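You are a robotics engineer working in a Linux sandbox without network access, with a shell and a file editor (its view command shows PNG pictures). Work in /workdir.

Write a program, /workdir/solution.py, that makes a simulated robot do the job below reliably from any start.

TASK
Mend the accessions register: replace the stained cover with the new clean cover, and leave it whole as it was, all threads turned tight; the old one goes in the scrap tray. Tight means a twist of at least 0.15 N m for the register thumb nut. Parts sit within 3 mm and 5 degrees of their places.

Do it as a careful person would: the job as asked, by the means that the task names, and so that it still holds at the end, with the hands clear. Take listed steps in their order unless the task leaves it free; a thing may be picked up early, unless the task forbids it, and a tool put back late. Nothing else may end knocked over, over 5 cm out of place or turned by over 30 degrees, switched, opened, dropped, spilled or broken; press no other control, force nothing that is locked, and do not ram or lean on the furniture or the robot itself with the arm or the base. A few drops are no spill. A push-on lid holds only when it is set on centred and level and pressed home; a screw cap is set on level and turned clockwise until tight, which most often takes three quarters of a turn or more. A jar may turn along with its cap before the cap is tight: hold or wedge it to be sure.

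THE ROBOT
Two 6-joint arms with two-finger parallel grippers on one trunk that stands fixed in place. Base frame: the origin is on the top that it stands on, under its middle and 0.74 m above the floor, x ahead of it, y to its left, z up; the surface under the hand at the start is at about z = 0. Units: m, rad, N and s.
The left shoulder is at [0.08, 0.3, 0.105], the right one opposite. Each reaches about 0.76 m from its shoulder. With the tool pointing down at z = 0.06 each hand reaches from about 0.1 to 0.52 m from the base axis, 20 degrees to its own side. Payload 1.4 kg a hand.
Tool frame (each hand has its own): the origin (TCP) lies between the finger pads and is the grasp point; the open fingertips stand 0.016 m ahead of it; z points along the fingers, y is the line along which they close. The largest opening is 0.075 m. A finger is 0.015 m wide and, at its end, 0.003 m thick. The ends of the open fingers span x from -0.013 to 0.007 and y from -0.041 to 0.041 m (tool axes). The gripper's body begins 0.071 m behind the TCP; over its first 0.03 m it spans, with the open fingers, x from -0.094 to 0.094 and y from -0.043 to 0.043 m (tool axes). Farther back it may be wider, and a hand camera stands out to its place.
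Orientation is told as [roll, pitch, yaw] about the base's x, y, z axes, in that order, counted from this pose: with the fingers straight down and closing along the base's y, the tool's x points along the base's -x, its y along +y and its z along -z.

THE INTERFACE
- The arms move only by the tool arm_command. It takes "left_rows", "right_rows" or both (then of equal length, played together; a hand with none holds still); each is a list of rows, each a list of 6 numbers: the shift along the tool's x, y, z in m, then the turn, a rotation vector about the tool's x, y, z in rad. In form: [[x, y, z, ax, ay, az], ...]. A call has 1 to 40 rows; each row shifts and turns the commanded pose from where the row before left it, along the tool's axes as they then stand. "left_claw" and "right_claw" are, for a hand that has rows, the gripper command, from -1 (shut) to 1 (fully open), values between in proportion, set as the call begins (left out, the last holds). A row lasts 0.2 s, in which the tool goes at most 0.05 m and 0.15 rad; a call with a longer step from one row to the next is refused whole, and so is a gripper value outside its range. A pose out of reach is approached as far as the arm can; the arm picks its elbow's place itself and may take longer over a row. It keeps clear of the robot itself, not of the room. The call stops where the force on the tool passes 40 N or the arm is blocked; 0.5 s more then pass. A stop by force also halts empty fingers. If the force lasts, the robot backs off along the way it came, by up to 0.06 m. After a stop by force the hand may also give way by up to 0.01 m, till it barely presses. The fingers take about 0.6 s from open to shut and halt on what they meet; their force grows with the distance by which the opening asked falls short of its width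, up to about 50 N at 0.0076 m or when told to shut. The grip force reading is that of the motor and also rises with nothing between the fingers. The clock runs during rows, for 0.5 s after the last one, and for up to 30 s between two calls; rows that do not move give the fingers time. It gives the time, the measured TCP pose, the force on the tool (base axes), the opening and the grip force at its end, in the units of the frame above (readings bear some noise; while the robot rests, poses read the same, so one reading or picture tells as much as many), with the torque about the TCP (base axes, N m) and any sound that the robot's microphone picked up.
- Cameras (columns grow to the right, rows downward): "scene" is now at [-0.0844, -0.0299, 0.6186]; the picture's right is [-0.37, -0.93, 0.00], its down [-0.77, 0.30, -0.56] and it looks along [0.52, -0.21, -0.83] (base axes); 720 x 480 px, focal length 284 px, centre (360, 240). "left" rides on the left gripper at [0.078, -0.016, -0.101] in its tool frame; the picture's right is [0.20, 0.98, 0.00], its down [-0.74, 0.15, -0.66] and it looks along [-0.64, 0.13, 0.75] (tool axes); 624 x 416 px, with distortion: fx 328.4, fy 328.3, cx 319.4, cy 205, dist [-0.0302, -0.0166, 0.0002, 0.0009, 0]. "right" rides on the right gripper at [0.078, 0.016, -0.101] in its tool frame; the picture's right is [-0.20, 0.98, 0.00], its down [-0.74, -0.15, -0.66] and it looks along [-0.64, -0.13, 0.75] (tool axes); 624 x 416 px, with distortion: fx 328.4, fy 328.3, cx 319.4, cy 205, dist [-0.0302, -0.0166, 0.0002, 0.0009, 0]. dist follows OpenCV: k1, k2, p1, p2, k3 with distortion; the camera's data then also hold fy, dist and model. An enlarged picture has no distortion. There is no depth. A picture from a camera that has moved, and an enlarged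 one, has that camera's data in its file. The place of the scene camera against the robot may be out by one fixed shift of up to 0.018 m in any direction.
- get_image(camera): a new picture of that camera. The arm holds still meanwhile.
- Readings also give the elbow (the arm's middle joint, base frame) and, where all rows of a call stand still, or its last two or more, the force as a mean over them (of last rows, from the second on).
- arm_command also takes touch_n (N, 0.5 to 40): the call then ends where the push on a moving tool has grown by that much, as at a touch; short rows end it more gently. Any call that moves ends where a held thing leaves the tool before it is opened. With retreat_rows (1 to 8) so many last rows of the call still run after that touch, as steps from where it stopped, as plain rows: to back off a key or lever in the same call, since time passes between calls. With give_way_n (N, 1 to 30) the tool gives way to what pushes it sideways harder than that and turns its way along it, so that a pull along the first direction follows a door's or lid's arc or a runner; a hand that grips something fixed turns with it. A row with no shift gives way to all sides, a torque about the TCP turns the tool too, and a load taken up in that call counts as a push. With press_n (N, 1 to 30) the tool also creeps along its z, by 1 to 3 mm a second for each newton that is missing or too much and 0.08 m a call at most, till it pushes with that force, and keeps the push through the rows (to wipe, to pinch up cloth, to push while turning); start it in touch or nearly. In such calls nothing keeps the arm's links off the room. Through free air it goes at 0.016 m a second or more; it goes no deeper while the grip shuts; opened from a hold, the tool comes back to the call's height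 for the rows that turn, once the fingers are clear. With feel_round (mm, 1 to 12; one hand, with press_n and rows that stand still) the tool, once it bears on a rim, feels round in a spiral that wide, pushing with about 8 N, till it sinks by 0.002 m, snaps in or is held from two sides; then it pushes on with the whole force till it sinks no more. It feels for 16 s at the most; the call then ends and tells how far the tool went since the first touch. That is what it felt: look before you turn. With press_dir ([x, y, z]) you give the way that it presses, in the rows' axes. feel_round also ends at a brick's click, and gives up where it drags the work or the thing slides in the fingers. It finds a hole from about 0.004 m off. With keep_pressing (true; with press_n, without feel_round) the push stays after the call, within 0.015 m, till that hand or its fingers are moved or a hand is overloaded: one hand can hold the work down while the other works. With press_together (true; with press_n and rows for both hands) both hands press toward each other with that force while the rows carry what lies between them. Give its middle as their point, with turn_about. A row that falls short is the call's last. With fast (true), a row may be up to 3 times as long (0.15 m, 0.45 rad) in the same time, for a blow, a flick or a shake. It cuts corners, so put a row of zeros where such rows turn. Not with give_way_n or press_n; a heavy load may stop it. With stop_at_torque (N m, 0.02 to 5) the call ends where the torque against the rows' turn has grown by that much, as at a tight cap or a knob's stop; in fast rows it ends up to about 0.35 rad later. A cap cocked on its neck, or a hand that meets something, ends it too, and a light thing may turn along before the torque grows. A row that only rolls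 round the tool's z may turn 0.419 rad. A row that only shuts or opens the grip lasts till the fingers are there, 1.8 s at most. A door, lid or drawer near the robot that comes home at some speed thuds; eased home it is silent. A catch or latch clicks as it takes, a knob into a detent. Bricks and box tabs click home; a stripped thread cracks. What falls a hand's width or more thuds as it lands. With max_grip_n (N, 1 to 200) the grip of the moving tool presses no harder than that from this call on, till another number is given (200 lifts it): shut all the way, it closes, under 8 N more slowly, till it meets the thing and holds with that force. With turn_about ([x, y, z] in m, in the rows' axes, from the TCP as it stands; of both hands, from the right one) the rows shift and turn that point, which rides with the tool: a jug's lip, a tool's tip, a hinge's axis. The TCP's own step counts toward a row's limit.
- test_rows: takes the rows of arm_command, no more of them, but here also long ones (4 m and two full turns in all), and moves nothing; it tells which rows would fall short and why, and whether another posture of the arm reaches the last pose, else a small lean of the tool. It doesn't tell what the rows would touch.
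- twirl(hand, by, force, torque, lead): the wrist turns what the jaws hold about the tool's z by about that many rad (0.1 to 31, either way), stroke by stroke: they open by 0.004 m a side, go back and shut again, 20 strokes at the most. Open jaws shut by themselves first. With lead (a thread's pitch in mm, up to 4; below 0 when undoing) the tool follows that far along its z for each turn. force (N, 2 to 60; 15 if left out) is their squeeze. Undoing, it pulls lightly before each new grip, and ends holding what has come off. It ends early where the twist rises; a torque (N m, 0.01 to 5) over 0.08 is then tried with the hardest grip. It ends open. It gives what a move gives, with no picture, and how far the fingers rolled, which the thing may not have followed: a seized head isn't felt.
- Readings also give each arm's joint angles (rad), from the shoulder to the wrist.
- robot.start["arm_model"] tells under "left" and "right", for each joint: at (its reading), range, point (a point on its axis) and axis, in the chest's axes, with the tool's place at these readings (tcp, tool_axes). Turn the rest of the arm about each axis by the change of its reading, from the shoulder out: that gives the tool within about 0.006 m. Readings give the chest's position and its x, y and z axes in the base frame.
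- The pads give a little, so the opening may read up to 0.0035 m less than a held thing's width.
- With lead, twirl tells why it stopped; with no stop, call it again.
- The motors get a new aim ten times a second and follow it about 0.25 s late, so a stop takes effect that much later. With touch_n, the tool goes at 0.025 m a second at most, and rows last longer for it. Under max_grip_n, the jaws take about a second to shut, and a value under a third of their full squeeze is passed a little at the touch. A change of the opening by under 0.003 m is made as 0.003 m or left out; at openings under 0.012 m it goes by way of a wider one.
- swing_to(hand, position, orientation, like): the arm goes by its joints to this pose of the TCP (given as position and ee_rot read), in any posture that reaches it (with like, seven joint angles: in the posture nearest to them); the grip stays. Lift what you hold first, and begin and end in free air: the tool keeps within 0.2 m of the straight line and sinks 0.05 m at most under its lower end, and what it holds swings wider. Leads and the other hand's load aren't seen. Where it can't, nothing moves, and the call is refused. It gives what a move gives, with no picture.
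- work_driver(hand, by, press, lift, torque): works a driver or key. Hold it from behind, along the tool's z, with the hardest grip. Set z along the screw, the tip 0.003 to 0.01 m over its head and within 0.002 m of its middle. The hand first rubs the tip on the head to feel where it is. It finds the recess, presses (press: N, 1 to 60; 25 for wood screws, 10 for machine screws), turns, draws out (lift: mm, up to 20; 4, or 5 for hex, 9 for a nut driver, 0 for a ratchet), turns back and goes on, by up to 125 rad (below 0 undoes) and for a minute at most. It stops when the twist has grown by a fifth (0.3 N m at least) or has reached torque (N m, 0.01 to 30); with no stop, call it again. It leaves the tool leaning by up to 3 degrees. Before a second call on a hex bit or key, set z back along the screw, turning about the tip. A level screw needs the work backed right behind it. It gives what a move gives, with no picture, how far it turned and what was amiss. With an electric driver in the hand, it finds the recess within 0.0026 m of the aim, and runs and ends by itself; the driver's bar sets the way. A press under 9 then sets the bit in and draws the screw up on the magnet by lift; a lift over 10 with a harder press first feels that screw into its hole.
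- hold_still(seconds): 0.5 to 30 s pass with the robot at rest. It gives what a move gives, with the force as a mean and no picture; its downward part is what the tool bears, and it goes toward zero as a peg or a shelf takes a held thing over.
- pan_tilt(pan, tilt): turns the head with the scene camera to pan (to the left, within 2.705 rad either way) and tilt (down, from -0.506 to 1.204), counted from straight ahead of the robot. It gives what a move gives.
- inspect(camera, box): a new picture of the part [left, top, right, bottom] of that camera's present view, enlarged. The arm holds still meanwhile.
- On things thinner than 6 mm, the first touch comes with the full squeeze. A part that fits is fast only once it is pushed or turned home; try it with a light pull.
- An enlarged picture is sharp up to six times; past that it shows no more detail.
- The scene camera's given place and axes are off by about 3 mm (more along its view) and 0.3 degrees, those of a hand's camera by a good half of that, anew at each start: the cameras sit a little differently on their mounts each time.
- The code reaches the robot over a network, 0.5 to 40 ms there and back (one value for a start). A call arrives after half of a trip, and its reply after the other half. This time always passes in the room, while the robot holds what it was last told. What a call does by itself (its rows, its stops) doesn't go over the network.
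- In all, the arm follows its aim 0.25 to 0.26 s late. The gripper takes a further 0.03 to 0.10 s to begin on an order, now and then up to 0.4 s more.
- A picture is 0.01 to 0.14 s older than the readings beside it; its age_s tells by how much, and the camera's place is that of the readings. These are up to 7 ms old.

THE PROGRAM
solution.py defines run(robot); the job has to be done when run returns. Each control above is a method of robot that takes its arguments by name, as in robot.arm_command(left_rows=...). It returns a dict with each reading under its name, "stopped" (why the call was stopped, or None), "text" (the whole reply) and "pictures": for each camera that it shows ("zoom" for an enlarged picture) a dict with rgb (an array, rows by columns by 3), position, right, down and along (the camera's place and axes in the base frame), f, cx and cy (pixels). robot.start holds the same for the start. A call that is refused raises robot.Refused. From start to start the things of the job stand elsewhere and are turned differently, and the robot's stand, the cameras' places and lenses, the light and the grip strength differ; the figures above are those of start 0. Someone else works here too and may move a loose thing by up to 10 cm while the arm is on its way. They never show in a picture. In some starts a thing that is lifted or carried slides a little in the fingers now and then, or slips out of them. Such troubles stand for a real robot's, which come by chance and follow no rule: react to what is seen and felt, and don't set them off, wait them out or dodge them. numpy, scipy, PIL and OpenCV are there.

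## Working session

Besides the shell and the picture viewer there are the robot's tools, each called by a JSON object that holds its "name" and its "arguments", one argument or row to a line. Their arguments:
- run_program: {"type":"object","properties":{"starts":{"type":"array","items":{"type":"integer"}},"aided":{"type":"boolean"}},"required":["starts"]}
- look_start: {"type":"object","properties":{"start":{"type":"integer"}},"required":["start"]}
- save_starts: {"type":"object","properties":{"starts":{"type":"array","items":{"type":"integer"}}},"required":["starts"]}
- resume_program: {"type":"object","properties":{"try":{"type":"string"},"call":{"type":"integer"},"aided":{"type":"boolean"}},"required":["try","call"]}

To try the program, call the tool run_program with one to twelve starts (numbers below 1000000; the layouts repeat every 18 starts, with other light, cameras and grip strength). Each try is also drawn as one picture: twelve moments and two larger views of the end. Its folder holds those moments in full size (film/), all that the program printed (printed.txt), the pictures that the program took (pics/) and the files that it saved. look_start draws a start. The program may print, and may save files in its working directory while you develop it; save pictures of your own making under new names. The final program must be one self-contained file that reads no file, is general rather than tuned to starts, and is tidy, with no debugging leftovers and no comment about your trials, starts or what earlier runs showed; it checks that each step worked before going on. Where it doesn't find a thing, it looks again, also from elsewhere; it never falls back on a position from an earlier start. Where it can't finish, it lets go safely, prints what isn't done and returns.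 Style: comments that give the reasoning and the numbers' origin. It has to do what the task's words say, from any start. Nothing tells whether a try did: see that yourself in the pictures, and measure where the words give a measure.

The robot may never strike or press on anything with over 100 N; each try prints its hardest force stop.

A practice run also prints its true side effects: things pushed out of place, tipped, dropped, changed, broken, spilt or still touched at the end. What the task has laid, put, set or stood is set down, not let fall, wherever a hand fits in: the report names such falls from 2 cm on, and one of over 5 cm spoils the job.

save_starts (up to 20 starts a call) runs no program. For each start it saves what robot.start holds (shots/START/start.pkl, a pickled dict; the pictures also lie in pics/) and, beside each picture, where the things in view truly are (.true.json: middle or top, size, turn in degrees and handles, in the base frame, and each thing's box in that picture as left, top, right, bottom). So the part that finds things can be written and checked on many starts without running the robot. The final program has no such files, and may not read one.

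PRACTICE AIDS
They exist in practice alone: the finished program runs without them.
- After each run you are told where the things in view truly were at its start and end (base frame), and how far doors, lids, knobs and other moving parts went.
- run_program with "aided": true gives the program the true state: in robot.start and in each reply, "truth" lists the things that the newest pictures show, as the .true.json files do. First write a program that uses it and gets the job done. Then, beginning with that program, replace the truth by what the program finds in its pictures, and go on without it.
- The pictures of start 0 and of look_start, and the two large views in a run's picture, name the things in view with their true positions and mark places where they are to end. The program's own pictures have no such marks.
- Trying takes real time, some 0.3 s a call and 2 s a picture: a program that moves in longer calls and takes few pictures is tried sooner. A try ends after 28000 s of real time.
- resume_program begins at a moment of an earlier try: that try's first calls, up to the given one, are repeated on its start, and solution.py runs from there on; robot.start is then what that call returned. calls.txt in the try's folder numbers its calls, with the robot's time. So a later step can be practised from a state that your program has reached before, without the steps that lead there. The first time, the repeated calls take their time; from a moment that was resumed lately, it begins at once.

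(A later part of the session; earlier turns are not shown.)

View /workdir/tmp/m.png

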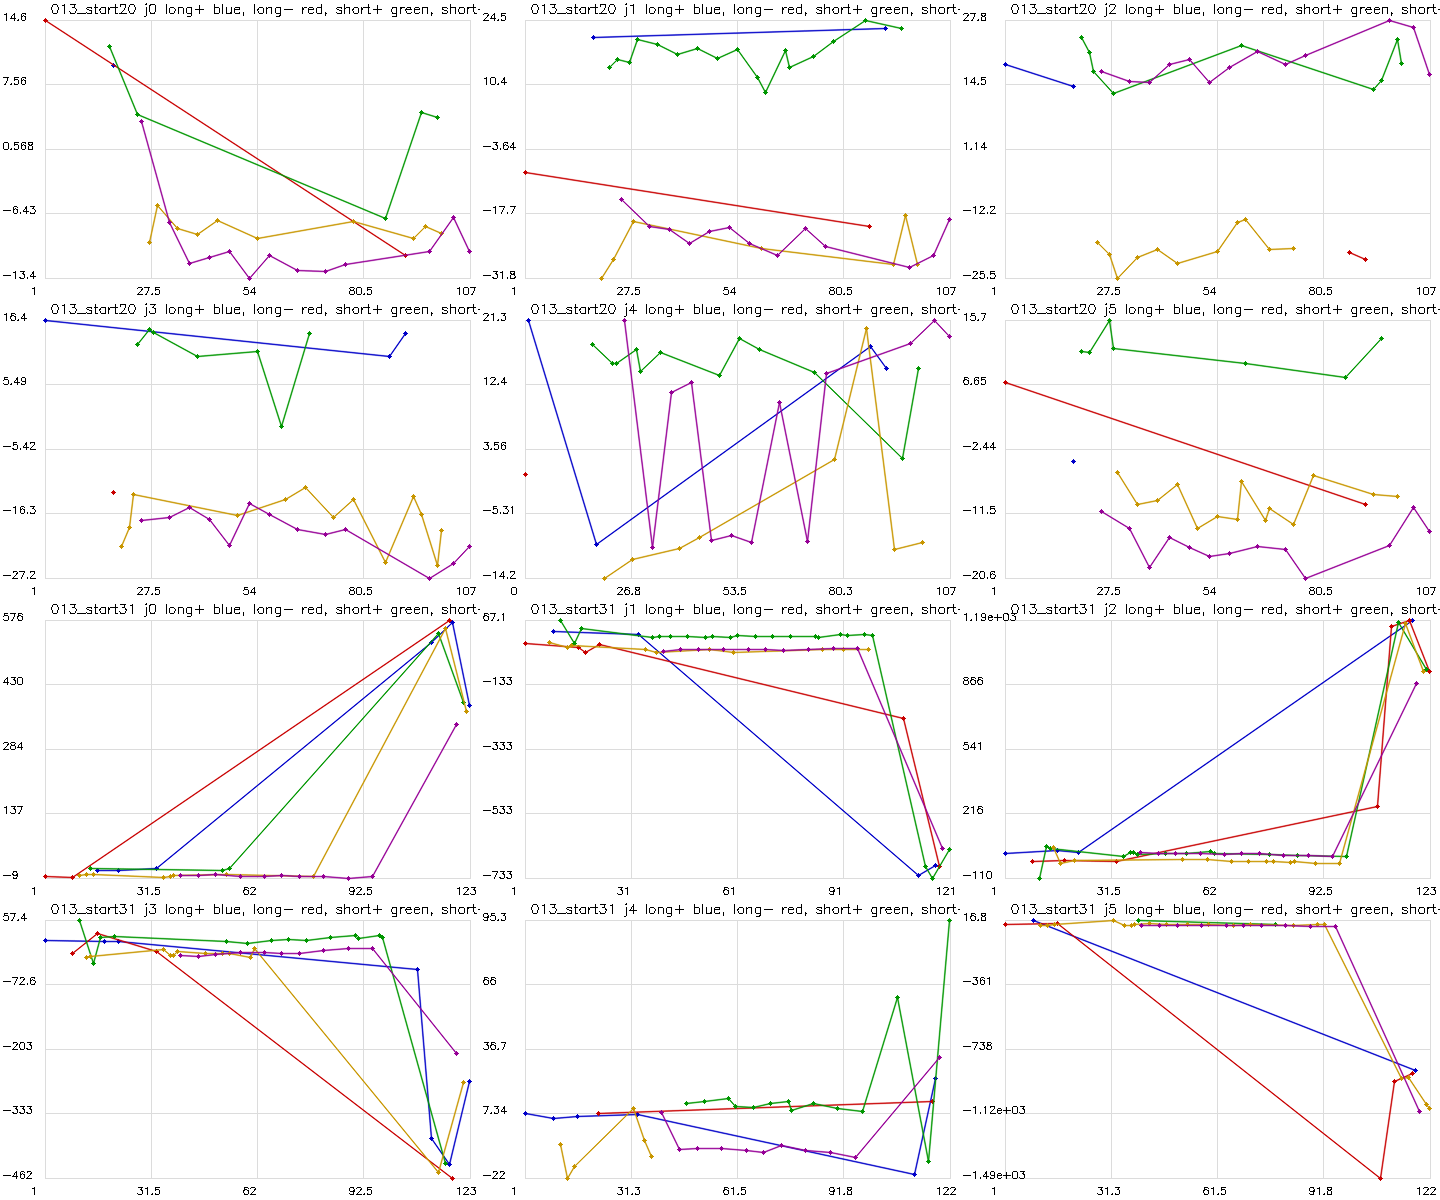

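```bash
cd /workdir && ls src dev runs && wc -l src/*.py && cat src/p1_head.py src/p4_arm.py
```

```text
dev:
a1.py
a2.py
a3.py
a4.py
a5.py
a6.py
a7.py
a8.py
arm0.py
base0.py
e1.py
e10.py
e2.py
e3.py
e4.py
e5.py
e6.py
e7.py
e8.py
e9.py
lib.py
mk.sh
mk0.sh
plot.py
rec.py
t1.py
t2.py
t3.py
t4.py
t5.py
t6.py
t7.py
t8.py
vis0.py

runs:
002_start1
003_start2
004_start2
005_start2
006_start2
006_start7
007_start2
008_start2
009_start2
010_start2
011_start2
012_start0
012_start1
012_start13
012_start17
012_start22
012_start23
012_start29
012_start30
012_start33
012_start6
012_start8
012_start9
013_start20
013_start31

src:
p1_head.py
p2_fit.py
p3_scene.py
p4_arm.py
p5_bench.py
p6_job.py
  119 src/p1_head.py
  198 src/p2_fit.py
  141 src/p3_scene.py
  301 src/p4_arm.py
  236 src/p5_bench.py
  372 src/p6_job.py
 1367 total
"""Mend the accessions register: swap its stained cover for the clean one.

One hand holds the register down while the other unscrews the two thumb nuts and parks them
on the table. The stained cover is lifted off its posts and laid in the scrap tray, the clean
one is lowered onto the posts, and the nuts are screwed on again and turned tight.

The motors' readings are degrees off the truth, so each arm calibrates itself from its own
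pictures of the covers, which are flat, level and of known size. The scene camera finds
things roughly; a hand's camera measures them again just before the hand takes hold.
"""
import itertools

import cv2
import numpy as np
from numpy.linalg import inv, norm
from scipy.ndimage import binary_closing, binary_fill_holes, distance_transform_edt, gaussian_filter1d
from scipy.spatial.distance import cdist
from scipy.spatial.transform import Rotation

# Sizes of the parts, measured in enlarged pictures. A cover's frame has its origin in the
# middle of its underside; x runs from the black binding bar toward the free end.
HALF_LENGTH, HALF_WIDTH, BOARD = 0.105, 0.075, 0.003
BAR_X, BAR_HALF, BAR_TOP = -0.091, 0.014, 0.014
HOLE_Y, HOLE_RADIUS = 0.0423, 0.00365
GOLD_X, GOLD_Y = (-0.06485, 0.09375), 0.0639      # the printed gold frame
PAGES_TOP, POST_TOP = 0.022, 0.045                # above the table
POST_CONE = 0.003                                 # a nut sinks this far before its thread bites
NUT_RADIUS, NUT_HEIGHT, NUT_HUB = 0.0122, 0.013, 0.0028
NUT_FACE, BORE_RADIUS = 0.0117, 0.00325
PITCH, THREAD_TURNS = 0.001, 6.0
TRAY_HALF, TRAY_FLOOR, TRAY_RIM = (0.125, 0.100), 0.004, 0.024
FINGERTIP = 0.016                                 # ahead of the TCP
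FULL_OPENING = 0.075


class Trouble(Exception):
    """A step did not work out."""


# ---------------------------------------------------------------------------------- geometry

UP = np.array([0.0, 0.0, 1.0])
FINGERS_DOWN = np.diag([-1.0, 1.0, -1.0])


def spin(vector):
    return Rotation.from_rotvec(vector).as_matrix()


def unspin(matrix):
    return Rotation.from_matrix(matrix).as_rotvec()


def pose(position=(0, 0, 0), rotation=np.eye(3)):
    result = np.eye(4)
    result[:3, :3], result[:3, 3] = rotation, position
    return result


def level(position, yaw):
    return pose(position, spin(yaw * UP))


def pointing_down(position, yaw):
    return pose(position, spin(yaw * UP) @ FINGERS_DOWN)


def raised(frame, height):
    return pose(height * UP) @ frame


def place(frame, points):
    return np.asarray(points, float) @ frame[:3, :3].T + frame[:3, 3]


def heading(frame):
    return np.arctan2(frame[1, 0], frame[0, 0])


def bearing(vector):
    return np.arctan2(vector[1], vector[0])


def tilt_of(frame):
    return np.arccos(min(abs(frame[2, 2]), 1))


def tool_yaw(frame):
    return np.arctan2(-frame[..., 0, 1], frame[..., 1, 1])


def wrap(angle):
    return (angle + np.pi) % (2 * np.pi) - np.pi


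def gap(start, end):
    """Shift and turn from one pose to another, in the axes that both are given in."""
    return np.r_[end[:3, 3] - start[:3, 3], unspin(end[:3, :3] @ start[:3, :3].T)]


def nudged(frame, twist):
    return pose(frame[:3, 3] + twist[:3], spin(twist[3:]) @ frame[:3, :3])


def eased(count):
    """Shares of a path for that many rows, gentler at both ends so the soft arm doesn't swing."""
    share = np.arange(1, count + 1) / count
    return share - 0.6 * np.sin(2 * np.pi * share) / (2 * np.pi)


def box_corners(x_span, y_span, z_span):
    return np.array(list(itertools.product(x_span, y_span, z_span)), float)


def ring(centre, radius, count=16):
    angle = np.arange(count) * 2 * np.pi / count
    return np.asarray(centre) + radius * np.c_[np.cos(angle), np.sin(angle), 0 * angle]


# ------------------------------------------------------------------------------------ the arms

JOINTS = [0, 1, 3, 4, 5, 6]          # the third of the seven angles belongs to no real joint
SHOULDER, WRIST_PITCH, WRIST_YAW, WRIST_ROLL = 1, 3, 4, 5
# How far each joint trails its command while it slides (rad), and how stiffly its motor pulls
# (N m per rad); both measured by stepping the joints and reading angle and force.
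FRICTION = np.array([9.5, 27, 21.5, 16, 15, 12.5]) * 1e-3
STIFFNESS = np.array([80, 80, 80, 10, 10, 10])
STILL = [0.0] * 6
# The left hand in its tool frame, as balls of x, y, z and radius: body, camera and fingers.
HAND_BALLS = np.array([[-0.044, 0, -0.145, 0.045], [-0.044, 0, -0.095, 0.052], [0.02, 0, -0.105, 0.035],
                       [0.075, -0.016, -0.112, 0.032], [-0.015, 0.03, -0.045, 0.028], [-0.015, -0.03, -0.045, 0.028],
                       [0, 0.025, -0.002, 0.018], [0, -0.025, -0.002, 0.018]])


class Chain:
    """An arm's kinematics as its motors see it. All methods work on whole batches."""

    def __init__(self, model, chest):
        self.home = np.array(model['at'])[JOINTS]
        self.low, self.high = np.array(model['range'])[JOINTS].T
        self.points = np.array(model['point'])[JOINTS] + chest
        self.axes = np.array(model['axis'])[JOINTS]
        self.axes /= norm(self.axes, axis=1)[:, None]
        self.cross = np.cross(np.eye(3), self.axes[:, None])
        axes = Rotation.from_matrix(np.array(model['tool_axes']).T).as_matrix()
        self.tool = pose(np.add(model['tcp'], chest), axes)
        self.base = self.points[0] * [1, 1, 0]

    def forward(self, angles):
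        """The tool's poses, and a point on each joint's axis with that axis."""
        turns = np.atleast_2d(angles) - self.home
        rotation, shift = np.tile(np.eye(3), (len(turns), 1, 1)), np.zeros((len(turns), 3))
        points, axes = [], []
        for turn, point, axis, cross in zip(turns.T[..., None, None], self.points, self.axes, self.cross):
            points.append(rotation @ point + shift)
            axes.append(rotation @ axis)
            rotation = rotation @ (np.eye(3) + np.sin(turn) * cross + (1 - np.cos(turn)) * cross @ cross)
            shift = points[-1] - rotation @ point
        tools = np.tile(np.eye(4), (len(turns), 1, 1))
        tools[:, :3, :3], tools[:, :3, 3] = rotation @ self.tool[:3, :3], rotation @ self.tool[:3, 3] + shift
        return tools, np.stack(points, 1), np.stack(axes, 1)

    def jacobian(self, angles, point):
        """How a point that rides on the tool moves with each joint."""
        _, points, axes = self.forward(angles)
        return np.cross(axes[0], point - points[0]).T

    def inverse(self, goals, seed=None):
        """Newton's method from an elbow-up posture; also tells which goals it has reached."""
        if seed is None:
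            reach, home_reach = goals[:, :3, 3] - self.base, self.tool[:3, 3] - self.base
            swing = np.arctan2(reach[:, 1], reach[:, 0]) - np.arctan2(home_reach[1], home_reach[0])
            angles = np.tile(np.r_[self.home[0], 0.3, 1.7, 1.1, self.home[4:]], (len(goals), 1))
            angles[:, 0] += swing * np.sign(self.axes[0, 2])
            angles[:, 5] += wrap(tool_yaw(goals) - tool_yaw(self.tool) - swing) * np.sign(self.axes[5, 2])
        else:
            angles = np.tile(seed, (len(goals), 1))
        busy = np.arange(len(goals))
        for _ in range(12):
            tools, points, axes = self.forward(angles[busy])
            turn = np.cross(tools[:, :3, :3], goals[busy, :3, :3], axis=1).sum(2) / 2
            miss = np.c_[goals[busy, :3, 3] - tools[:, :3, 3], turn]
            columns = np.concatenate([np.cross(axes, tools[:, None, :3, 3] - points), axes], 2)
            normal = columns @ columns.swapaxes(1, 2) + 1e-8 * np.eye(6)
            step = np.linalg.solve(normal, columns @ miss[..., None])[..., 0]
            size = abs(step).max(1)
            angles[busy] += step * (0.5 / np.maximum(size, 0.5))[:, None]
            busy = busy[size > 1e-4]
            if not len(busy):
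                break
        angles[:, 5] = wrap(angles[:, 5])
        return angles, ~np.isin(np.arange(len(goals)), busy)

    def spare(self, angles):
        """How far the nearest joint is from its stop."""
        return np.minimum(angles - self.low, self.high - angles).min(-1)


class Arm:
    """One arm, commanded in true poses.

    What the readings get wrong is estimated by a Kalman filter. Its state holds the joints'
    zero offsets, their passing play, the camera's seat, the shift between this arm and the
    scene camera, and the pose of the thing last looked at.
    """

    OFFSET, PLAY, SEAT, SHIFT, TARGET = slice(0, 6), slice(6, 12), slice(12, 15), slice(15, 18), slice(18, 24)
    PLAY_SIZE = 0.003        # rad; the scatter of camera poses at equal readings
    MARGIN = 0.04            # rad kept from a joint's stop, for the lead that friction needs

    def __init__(self, robot, side):
        self.robot, self.side = robot, side
        self.chain = Chain(robot.start['arm_model'][side], np.array(robot.start['chest position']))
        # The sizes of the errors are those of the robot's description.
        self.error = np.zeros(24)
        self.doubt = np.diag(np.repeat([0.015, 0.035, self.PLAY_SIZE, 0.0015, 0.012, 0.002, 0],
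                                       [3, 3, 6, 3, 2, 1, 6]) ** 2)
        self.target = self.mount = self.lens = None
        self.load = self.held = None      # the thing in the jaws, and its pose in the camera's frame
        self.angles = self.chain.home
        self.take_reading(robot.start)
        self.aim = self.angles.copy()

    def take_reading(self, reply):
        self.reply = reply
        rotation = Rotation.from_euler('xyz', self.reading('ee_rot')).as_matrix() @ FINGERS_DOWN
        self.read_pose = pose(self.reading('position'), rotation)
        # The pose is told with more digits than the angles.
        angles = self.chain.inverse(self.read_pose[None], self.reading('joint angles')[JOINTS])[0][0]
        moved, self.angles = abs(angles - self.angles), angles
        keep = np.ones(24)
        keep[self.PLAY] = np.exp(-moved / 0.1 - min(moved.sum() / 0.1, 0.2))
        self.error *= keep
        self.doubt = self.doubt * np.outer(keep, keep) + np.diag((1 - keep ** 2) * self.PLAY_SIZE ** 2)
        self.doubt[self.OFFSET, self.OFFSET] += np.diag(0.001 ** 2 * moved)    # sag varies with posture

    def reading(self, name):
        return np.array(self.reply[f'{self.side}_{name}'])

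    @property
    def width(self):
        return float(self.reading('width'))

    def tool_at(self, angles, error=None):
        error = self.error if error is None else error
        tools = self.chain.forward(angles + error[..., self.OFFSET] + error[..., self.PLAY])[0]
        tools[:, :3, 3] += error[..., self.SHIFT]
        return tools

    @property
    def tool(self):
        return self.tool_at(self.angles)[0]

    @property
    def base(self):
        return self.chain.base + self.error[self.SHIFT]

    def body(self, angles=None):
        """Centres and radii of balls that fill the arm, sized from pictures of it."""
        angles = self.angles if angles is None else angles
        tools, joints, axes = self.chain.forward(angles + self.error[self.OFFSET])
        base, shoulder, elbow, wrist, knuckle, _ = joints.swapaxes(0, 1)
        knee = elbow + 0.2 * np.cross(wrist - elbow, axes[:, 2])        # the forearm is cranked
        links = [(base * [1, 1, 0.3], base, 2, 0.055), (shoulder, elbow, 7, 0.045), (elbow, knee, 2, 0.055),
                 (knee, wrist, 7, 0.042), (wrist, knuckle, 2, 0.045)]
        hand = HAND_BALLS * [1, 1 if self.side == 'left' else -1, 1, 1]
        centres = [np.linspace(start, end, count, axis=1) for start, end, count, _ in links]
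        centres.append(hand[:, :3] @ tools[:, :3, :3].swapaxes(1, 2) + tools[:, None, :3, 3])
        radii = np.repeat([link[3] for link in links], [link[2] for link in links])
        return np.concatenate(centres, 1) + self.error[self.SHIFT], np.r_[radii, hand[:, 3]]

    def solve(self, goals, margin=MARGIN):
        """The readings at which the tool truly has these poses, and which of them can be had."""
        angles, reached = self.chain.inverse(pose(-self.error[self.SHIFT]) @ np.asarray(goals))
        angles -= self.error[self.OFFSET] + self.error[self.PLAY]
        return angles, reached & (self.chain.spare(angles) > margin)

    def solve_leaning(self, goals, most):
        """As solve, but the tool may lean outward about its TCP: that lengthens the reach."""
        goals = np.array(goals)
        angles, reached = self.solve(goals)
        for lean in np.arange(0.02, most + 1e-6, 0.02):
            short = np.flatnonzero(~reached)
            if not len(short):
                break
            axes = np.cross(goals[short, :3, 3] - self.base, UP)
            leaning = goals[short]
            leaning[:, :3, :3] = spin(lean * axes / norm(axes, axis=1)[:, None]) @ leaning[:, :3, :3]
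            angles[short], reached[short] = self.solve(leaning)
        return angles, reached

    # ---- moving

    def send(self, aims, opening=None, wait=0, **options):
        """Command these joint angles row by row, after so many rows of waiting for the jaws."""
        aims = np.clip(aims, self.chain.low + 0.005, self.chain.high - 0.005)
        poses = self.chain.forward(np.vstack([self.aim, aims]))[0]
        longest = np.array([0.049, 0.147]) * (3 if options.get('fast') else 1)
        rows = [STILL] * wait
        for start, end in zip(poses, poses[1:]):
            twist = gap(start, end)
            count = int(max(norm(twist[:3]) / longest[0], norm(twist[3:]) / longest[1])) + 1
            for part in range(count):
                axes = nudged(start, twist * part / count)[:3, :3]
                rows.append(np.r_[twist[:3] @ axes, twist[3:] @ axes] / count)
        # Two rows at rest let the arm arrive, and give the force as a mean.
        rows = np.array(rows + [STILL] * 2).tolist()
        if opening is not None:
            options[self.side + '_claw'] = 2 * opening / FULL_OPENING - 1
        for first in range(0, len(rows), 40):
            self.take_reading(self.robot.arm_command(**{self.side + '_rows': rows[first:first + 40]}, **options))
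            if self.reply['stopped']:
                self.aim = self.angles.copy()
                return False
        self.aim = aims[-1]
        return True

    def follow(self, path, touching=False, **options):
        """Go through these angles, each joint's command running ahead by its friction.

        A joint that is not to move keeps its command, so friction holds it exactly in place.
        """
        path, start = np.vstack([self.angles, path]), self.angles
        lead, aims = self.aim - start, []
        for before, after in zip(path, path[1:]):
            # Two milliradians of travel swing the lead all the way over.
            share = np.minimum(abs(after - before) / 0.002, 1)
            lead = lead + share * (np.sign(after - before) * FRICTION - lead)
            if not aims and not options.get('fast'):
                aims.append(before + lead)
            aims.append(after + lead)
        if not self.send(np.array(aims), **options):
            return False
        if not touching and not options.get('fast'):
            # A joint that slid freely to the end trails by just its friction: that tells where
            # the command truly lies, which the rows only shift and never set.
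            slid = (abs(lead) > 0.99 * FRICTION) & ((self.angles - start) * np.sign(lead) > 0.01)
            self.aim = self.aim + 0.7 * slid * (self.angles + lead - self.aim)
        return True

    def line(self, goal, step=0.03, lean=0.1, **options):
        """Go straight to a pose, about that far in each row."""
        start = self.tool
        twist = gap(start, goal)
        count = int(1.3 * max(norm(twist[:3]) / step, norm(twist[3:]) / 0.11)) + 1
        path, reached = self.solve_leaning([nudged(start, twist * share) for share in eased(count)], lean)
        if not reached[-1] or abs(np.diff(np.vstack([self.angles, path[reached]]), axis=0)).max() > 1:
            raise Trouble(f'the {self.side} hand cannot reach')
        return self.follow(path[reached], **options)

    def settle(self, goal, point=(0, 0, 0), within=0.0015):
        """Go straight to a pose, and again while a point of the tool is farther than that from its place."""
        for _ in range(3):
            if norm(place(goal, point) - place(self.tool, point)) < within and norm(gap(self.tool, goal)[3:]) < 0.12:
                return
            self.line(goal, step=0.015)

    def jaws(self, opening, force=None):
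        options = {} if force is None else {'max_grip_n': force}
        self.send(self.aim[None], opening=opening, **options)

    # ---- looking

    def picture(self, around=None):
        """A picture from the hand's camera, or an enlarged one about a point of the base frame."""
        if around is None:
            view = self.lens = View(self.robot.get_image(camera=self.side)['pictures'][self.side])
        else:
            box = self.lens.box(place(inv(self.camera()), around), 240)
            view = View(self.robot.inspect(camera=self.side, box=box)['pictures']['zoom'])
        self.mount = inv(self.read_pose) @ self.lens.pose if self.mount is None else self.mount
        for part in hand_outline(self.width):
            view.hide(place(inv(self.mount), part))
        return view

    def camera(self, error=None):
        error = self.error if error is None else error
        return self.tool_at(self.angles, error)[0] @ pose(error[self.SEAT]) @ self.mount

    @property
    def grip(self):
        """The tool's pose in the frame of its load."""
        return inv(pose(self.error[self.SEAT]) @ self.mount @ self.held)

    def measure(self, thing, view, tries=1):
        """Fit a thing that lies still. That corrects both its pose and the arm's errors."""
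        error, doubt = self.error.copy(), self.doubt.copy()
        if self.target is not thing or thing.witness is not self:
            doubt[self.TARGET], doubt[:, self.TARGET] = 0, 0
        doubt[self.TARGET, self.TARGET] += np.diag(thing.doubt ** 2)

        def sighted(state):
            return inv(self.camera(state)) @ nudged(thing.pose, state[self.TARGET])

        guess = sighted(error)
        slope = np.array([gap(guess, sighted(error + 1e-5 * unit)) / 1e-5 for unit in np.eye(24)]).T
        spread = slope @ doubt @ slope.T
        fit = Fit(view, thing.edges, guess, spread, tries)
        if not fit.convincing:
            return False
        gain = doubt @ slope.T @ inv(spread)
        for _ in range(3):            # repeated, because errors of degrees are not quite linear
            error = error + gain @ gap(sighted(error), fit.pose)
        thing.lies(nudged(thing.pose, error[self.TARGET]), 0.0004)
        thing.witness, self.target, error[self.TARGET] = self, thing, 0
        self.error, self.doubt = error, doubt - gain @ (spread - fit.doubt) @ gain.T
        return True


def hand_outline(width):
    """Convex parts of the hand in the tool's frame, a little large, as its camera sees them."""
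    parts = [box_corners((-0.094, 0.02), (-0.05, 0.05), (-0.10, -0.071))]
    for side in (-1, 1):
        inner = side * (width / 2 - 0.001)
        tip = box_corners((-0.011, 0.007), (inner, inner + side * 0.006), (FINGERTIP + 0.001,))
        root = box_corners((-0.03, 0.015), (inner, inner + side * 0.032), (-0.07,))
        parts.append(np.vstack([tip, root]))
    return parts
```

```bash
cd /workdir && cat src/p5_bench.py
```

```text
# ------------------------------------------------------------------- looking round and moving

REST = np.array([0, -0.55, 1.45, 1.45, np.pi / 2, 0])    # folded up within 0.22 m of its base
COVER_SIZE = HALF_LENGTH, HALF_WIDTH
COVER_RIM = np.array([(x, y, 0) for x in np.linspace(-1, 1, 5) for y in np.linspace(-1, 1, 4)
                      if max(abs(x), abs(y)) == 1]) * (*COVER_SIZE, 0)
POSTS = np.array([(BAR_X, -HOLE_Y, BAR_TOP), (BAR_X, HOLE_Y, BAR_TOP)])     # in a cover's frame
POLE = np.array([(0, 0, 0.02), (-0.02, 0, 0.1), (-0.04, 0, 0.18)])          # the head's, as balls
SPACE = 0.03             # kept round a moving arm, which strays by up to 0.015 m from its path


class Bench:
    """The robot at its table: what is known of the things, and how to get about among them."""

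    def __init__(self, robot):
        self.robot = robot
        self.arms = [Arm(robot, side) for side in ('left', 'right')]
        self.room = Room()
        self.register = Thing('register', register_edges, COVER_SIZE)
        self.old = Thing('stained cover', cover_edges, COVER_SIZE)
        self.new = Thing('clean cover', cover_edges, COVER_SIZE)
        self.tray = Thing('scrap tray', None, TRAY_HALF)
        self.nuts = [Thing('thumb nut', nut_edges, (NUT_RADIUS, NUT_RADIUS)) for _ in POSTS]
        self.top = self.old                   # the cover that is on the posts, if any
        self.head = View(robot.start['pictures']['scene'])
        self.eye_error = None                 # how much higher the scene camera is than it says

    def other(self, arm):
        return self.arms[arm is self.arms[0]]

    # ---- the scene camera

    def scene(self, around=None, span=0.36):
        """A picture from the head, or an enlarged one of that span about a point."""
        if around is None:
            view = self.head = View(self.robot.get_image(camera='scene')['pictures']['scene'])
        else:
            point = place(inv(self.head.pose), around)
            box = self.head.box(point, int(span * self.head.focal[0] / point[2]))
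            view = View(self.robot.inspect(camera='scene', box=box)['pictures']['zoom'])
        view.pose[2, 3] += self.eye_error or 0
        for arm in self.arms:
            centres, radii = arm.body()
            view.hide_balls(centres[0], radii + 0.006)
        return view

    def fit_in_scene(self, edges, guess, height_doubt, tilt_doubt):
        view = self.scene(guess[:3, 3])
        axes = np.kron(np.eye(2), view.pose[:3, :3])
        doubt = np.diag(np.array([0.008, 0.008, height_doubt, tilt_doubt, tilt_doubt, 0.06]) ** 2)
        fit = Fit(view, edges, inv(view.pose) @ guess, axes.T @ doubt @ axes, tries=16)
        return view.pose @ fit.pose if fit.convincing else None

    def spot_cover(self, cover):
        """Find a cover. One that is on the posts gives the register's pose."""
        bound = cover is self.top
        height = PAGES_TOP if bound else 0
        guess, score = Overhead(self.head, height + 0.005).find_cover(stained=cover is self.old)
        # Half a cover scores 0.5; nothing else in view scores over 0.42.
        if score < 0.44:
            return False
        found = self.fit_in_scene(register_edges if bound else cover_edges, raised(guess, height), 0.012,
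                                  0.005 if bound else 0.03)
        if found is None:
            return False
        if self.eye_error is None:
            # The cover's size in the picture tells its distance, and so the camera's true height.
            self.eye_error = height - found[2, 3]
            self.head.pose[2, 3] += self.eye_error
        elif not bound and (found[2, 3] > 0.005 or tilt_of(found) > 0.04):
            cover.lies(found, 0.006, tilt=0.04)
            return True
        (self.register if bound else cover).lies(level((*found[:2, 3], height), heading(found)), 0.005)
        return True

    def spot_tray(self):
        found, score = Overhead(self.head, TRAY_RIM * 0.6).find_tray()
        if score > 0.6:
            self.tray.lies(found, 0.004)
        return score > 0.6

    def spot(self, thing):
        if thing is self.tray:
            return self.spot_tray()
        return self.spot_cover(self.top if thing is self.register else thing)

    def survey(self, things):
        """Find these things; for what is hidden, turn the head and the folded arms to either side."""
        pan, tilt = self.robot.start['head pan, tilt']
        for side in (0, 1, -1):
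            for arm in self.arms:
                self.rest(arm, 0.6 * side)
            self.robot.pan_tilt(pan=pan + 0.3 * side, tilt=tilt)
            self.scene()
            things = [thing for thing in things if not self.spot(thing)]
            if not things:
                return
        raise Trouble(f'the {things[0].name} cannot be found')

    # ---- routes

    def clearance(self, arm, angles, cover=None):
        """For each posture, how much room the arm has, and a cover at those poses."""
        centres, radii = arm.body(angles)
        others, other_radii = self.other(arm).body()
        fixed, fixed_radii = np.vstack([others[0], POLE]), np.r_[other_radii, [0.05] * len(POLE)]

        def between(points, balls, ball_radii):
            distances = cdist(points.reshape(-1, 3), balls) - ball_radii
            return distances.min(1).reshape(points.shape[:2])

        room = (np.minimum(self.room.clearance(centres), between(centres, fixed, fixed_radii)) - radii).min(1)
        own_base = np.array([arm.base + 0.03 * UP, arm.base + 0.09 * UP])
        hand = slice(-len(HAND_BALLS), None)
        room = np.minimum(room, (between(centres[:, hand], own_base, 0.055) - radii[hand]).min(1))
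        if cover is not None:
            rim = COVER_RIM @ cover[:, :3, :3].swapaxes(1, 2) + cover[:, None, :3, 3]
            free = np.minimum(between(rim, fixed, fixed_radii), between(rim, own_base, 0.055))
            room = np.minimum(room, np.minimum(free, self.room.clearance(rim)).min(1))
        return room

    @staticmethod
    def routes(arm, start, end):
        """Ways between two postures: the plain one first, then bent ones, or with the roll early or late."""
        travel = abs(end - start) / [0.09, 0.08, 0.09, 0.12, 0.12, 0.14]      # rad in a row
        share = eased(int(1.5 * travel.max()) + 4)[:, None]
        bump = np.sin(np.pi * share) ** 0.6
        middle = (start + end) / 2
        tool = arm.tool_at(middle)[0]
        outward = spin(bearing(tool[:3, 3] - arm.base) * UP)[0:3, 0]
        for out, up in ((0, 0), (0, 0.04), (-0.06, 0.02), (0.05, 0), (-0.12, 0.04)):
            via, reached = arm.solve_leaning([pose(out * outward + up * UP) @ tool], 0.6)
            if out == up == 0:
                via, reached = middle, True
            for timing in (share, 1 - (1 - share) ** 2, share ** 2) if reached else ():
                path = start + share * (end - start) + bump * (via - middle)
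                path[:, WRIST_ROLL] = (start + timing * (end - start))[:, WRIST_ROLL]
                yield path

    @staticmethod
    def roomiest(options):
        """Of pairs of a path and the room along it, the first that is nowhere tighter than it must be."""
        best, most = None, -np.inf
        for path, room in options:
            if room.min() > min(SPACE, room[0] - 0.004, room[-1] - 0.004):
                return path
            if room.min() > most:
                best, most = path, room.min()
        if most < -0.015:
            raise Trouble('the way is blocked')
        return best

    def swing(self, arm, end):
        """Take an empty hand to a posture, above the low things and clear of the tall ones."""
        def options():
            for path in self.routes(arm, arm.angles, end):
                above = arm.tool_at(path)[:, 2, 3] - FINGERTIP - POST_TOP
                yield path, np.minimum(self.clearance(arm, path), above)

        if not arm.follow(self.roomiest(options())):
            raise Trouble(f'the {arm.side} arm was stopped on its way')

    def travel(self, arm, goal):
        angles, reached = arm.solve_leaning([goal], 0.7)
        if not reached[0]:
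            raise Trouble(f'the {arm.side} hand cannot reach')
        self.swing(arm, angles[0])

    def rise(self, arm):
        """Straight up, till the fingertips are well over the nuts."""
        missing = POST_TOP + FINGERTIP + 0.025 - arm.tool[2, 3]
        if missing > 0.005:
            arm.line(raised(arm.tool, missing), step=0.015, lean=0.5)

    def rest(self, arm, turn=0.0):
        goal = REST + [turn * np.sign(arm.chain.axes[0, 2]), 0, 0, 0, 0, 0]
        if abs(arm.angles - goal).max() > 0.1:
            self.rise(arm)
            self.swing(arm, goal)

    # ---- taking hold

    def look(self, arm, thing, tries=1):
        """Measure a thing with a hand's camera. A nut is small, so it takes an enlarged picture."""
        view = arm.picture(thing.pose[:3, 3] + NUT_HEIGHT * UP if thing in self.nuts else None)
        if not arm.measure(thing, view, tries):
            raise Trouble(f'the {thing.name} is not where it was')

    def approach(self, arm, thing, grip, opening):
        """Bring the open hand to a grip that is given in the thing's frame, measuring on the way."""
        self.rise(arm)
        arm.jaws(opening)
        self.travel(arm, raised(thing.pose @ grip, max(0.05, 0.085 - (thing.pose @ grip)[2, 3])))
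        self.look(arm, thing, tries=20)
        arm.line(raised(thing.pose @ grip, 0.018), lean=0.4)
        self.look(arm, thing, tries=3)
        arm.settle(thing.pose @ grip)

    def take(self, arm, thing, width, force):
        """Shut the jaws on a thing, and note how it sits in them while its height is still known."""
        arm.jaws(0, force)
        # The pads give by up to 0.0035 m.
        if not width - 0.0045 < arm.width < width + 0.003:
            raise Trouble(f'the jaws missed the {thing.name}')
        thing.lies(thing.pose, 0.002, tilt=0.01)
        self.look(arm, thing, tries=8)
        arm.load, arm.held = thing, inv(arm.camera()) @ thing.pose

    def check_load(self, arm, view=None):
        """Make sure that the load is still there, and measure it anew: it may have slid."""
        thing = arm.load
        if arm.width > 0.018:
            small = thing in self.nuts
            view = view or arm.picture((arm.camera() @ arm.held)[:3, 3] + NUT_HEIGHT * UP if small else None)
            doubt = np.diag(np.repeat([0.002, 0.05] if small else [0.006, 0.05], 3) ** 2)
            fit = Fit(view, thing.edges, arm.held, doubt, tries=10)
            if fit.convincing:
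                arm.held = fit.pose
                return
        raise Trouble(f'the {thing.name} has slipped')

    def put_down(self, arm, goal, opening):
        """Lower the load to a pose, and 3 mm on so that it surely rests; then let go and rise."""
        arm.line(raised(goal, 0.004) @ arm.grip, step=0.012)
        arm.line(raised(goal, -0.003) @ arm.grip, step=0.004, touching=True)
        if arm.width < 0.018:
            raise Trouble(f'the {arm.load.name} has slipped')
        self.let_go(arm, opening)

    def let_go(self, arm, opening):
        thing, arm.load = arm.load, None
        thing.lies(arm.camera() @ arm.held, 0.002, tilt=0.02)
        arm.jaws(opening)
        self.rise(arm)
```

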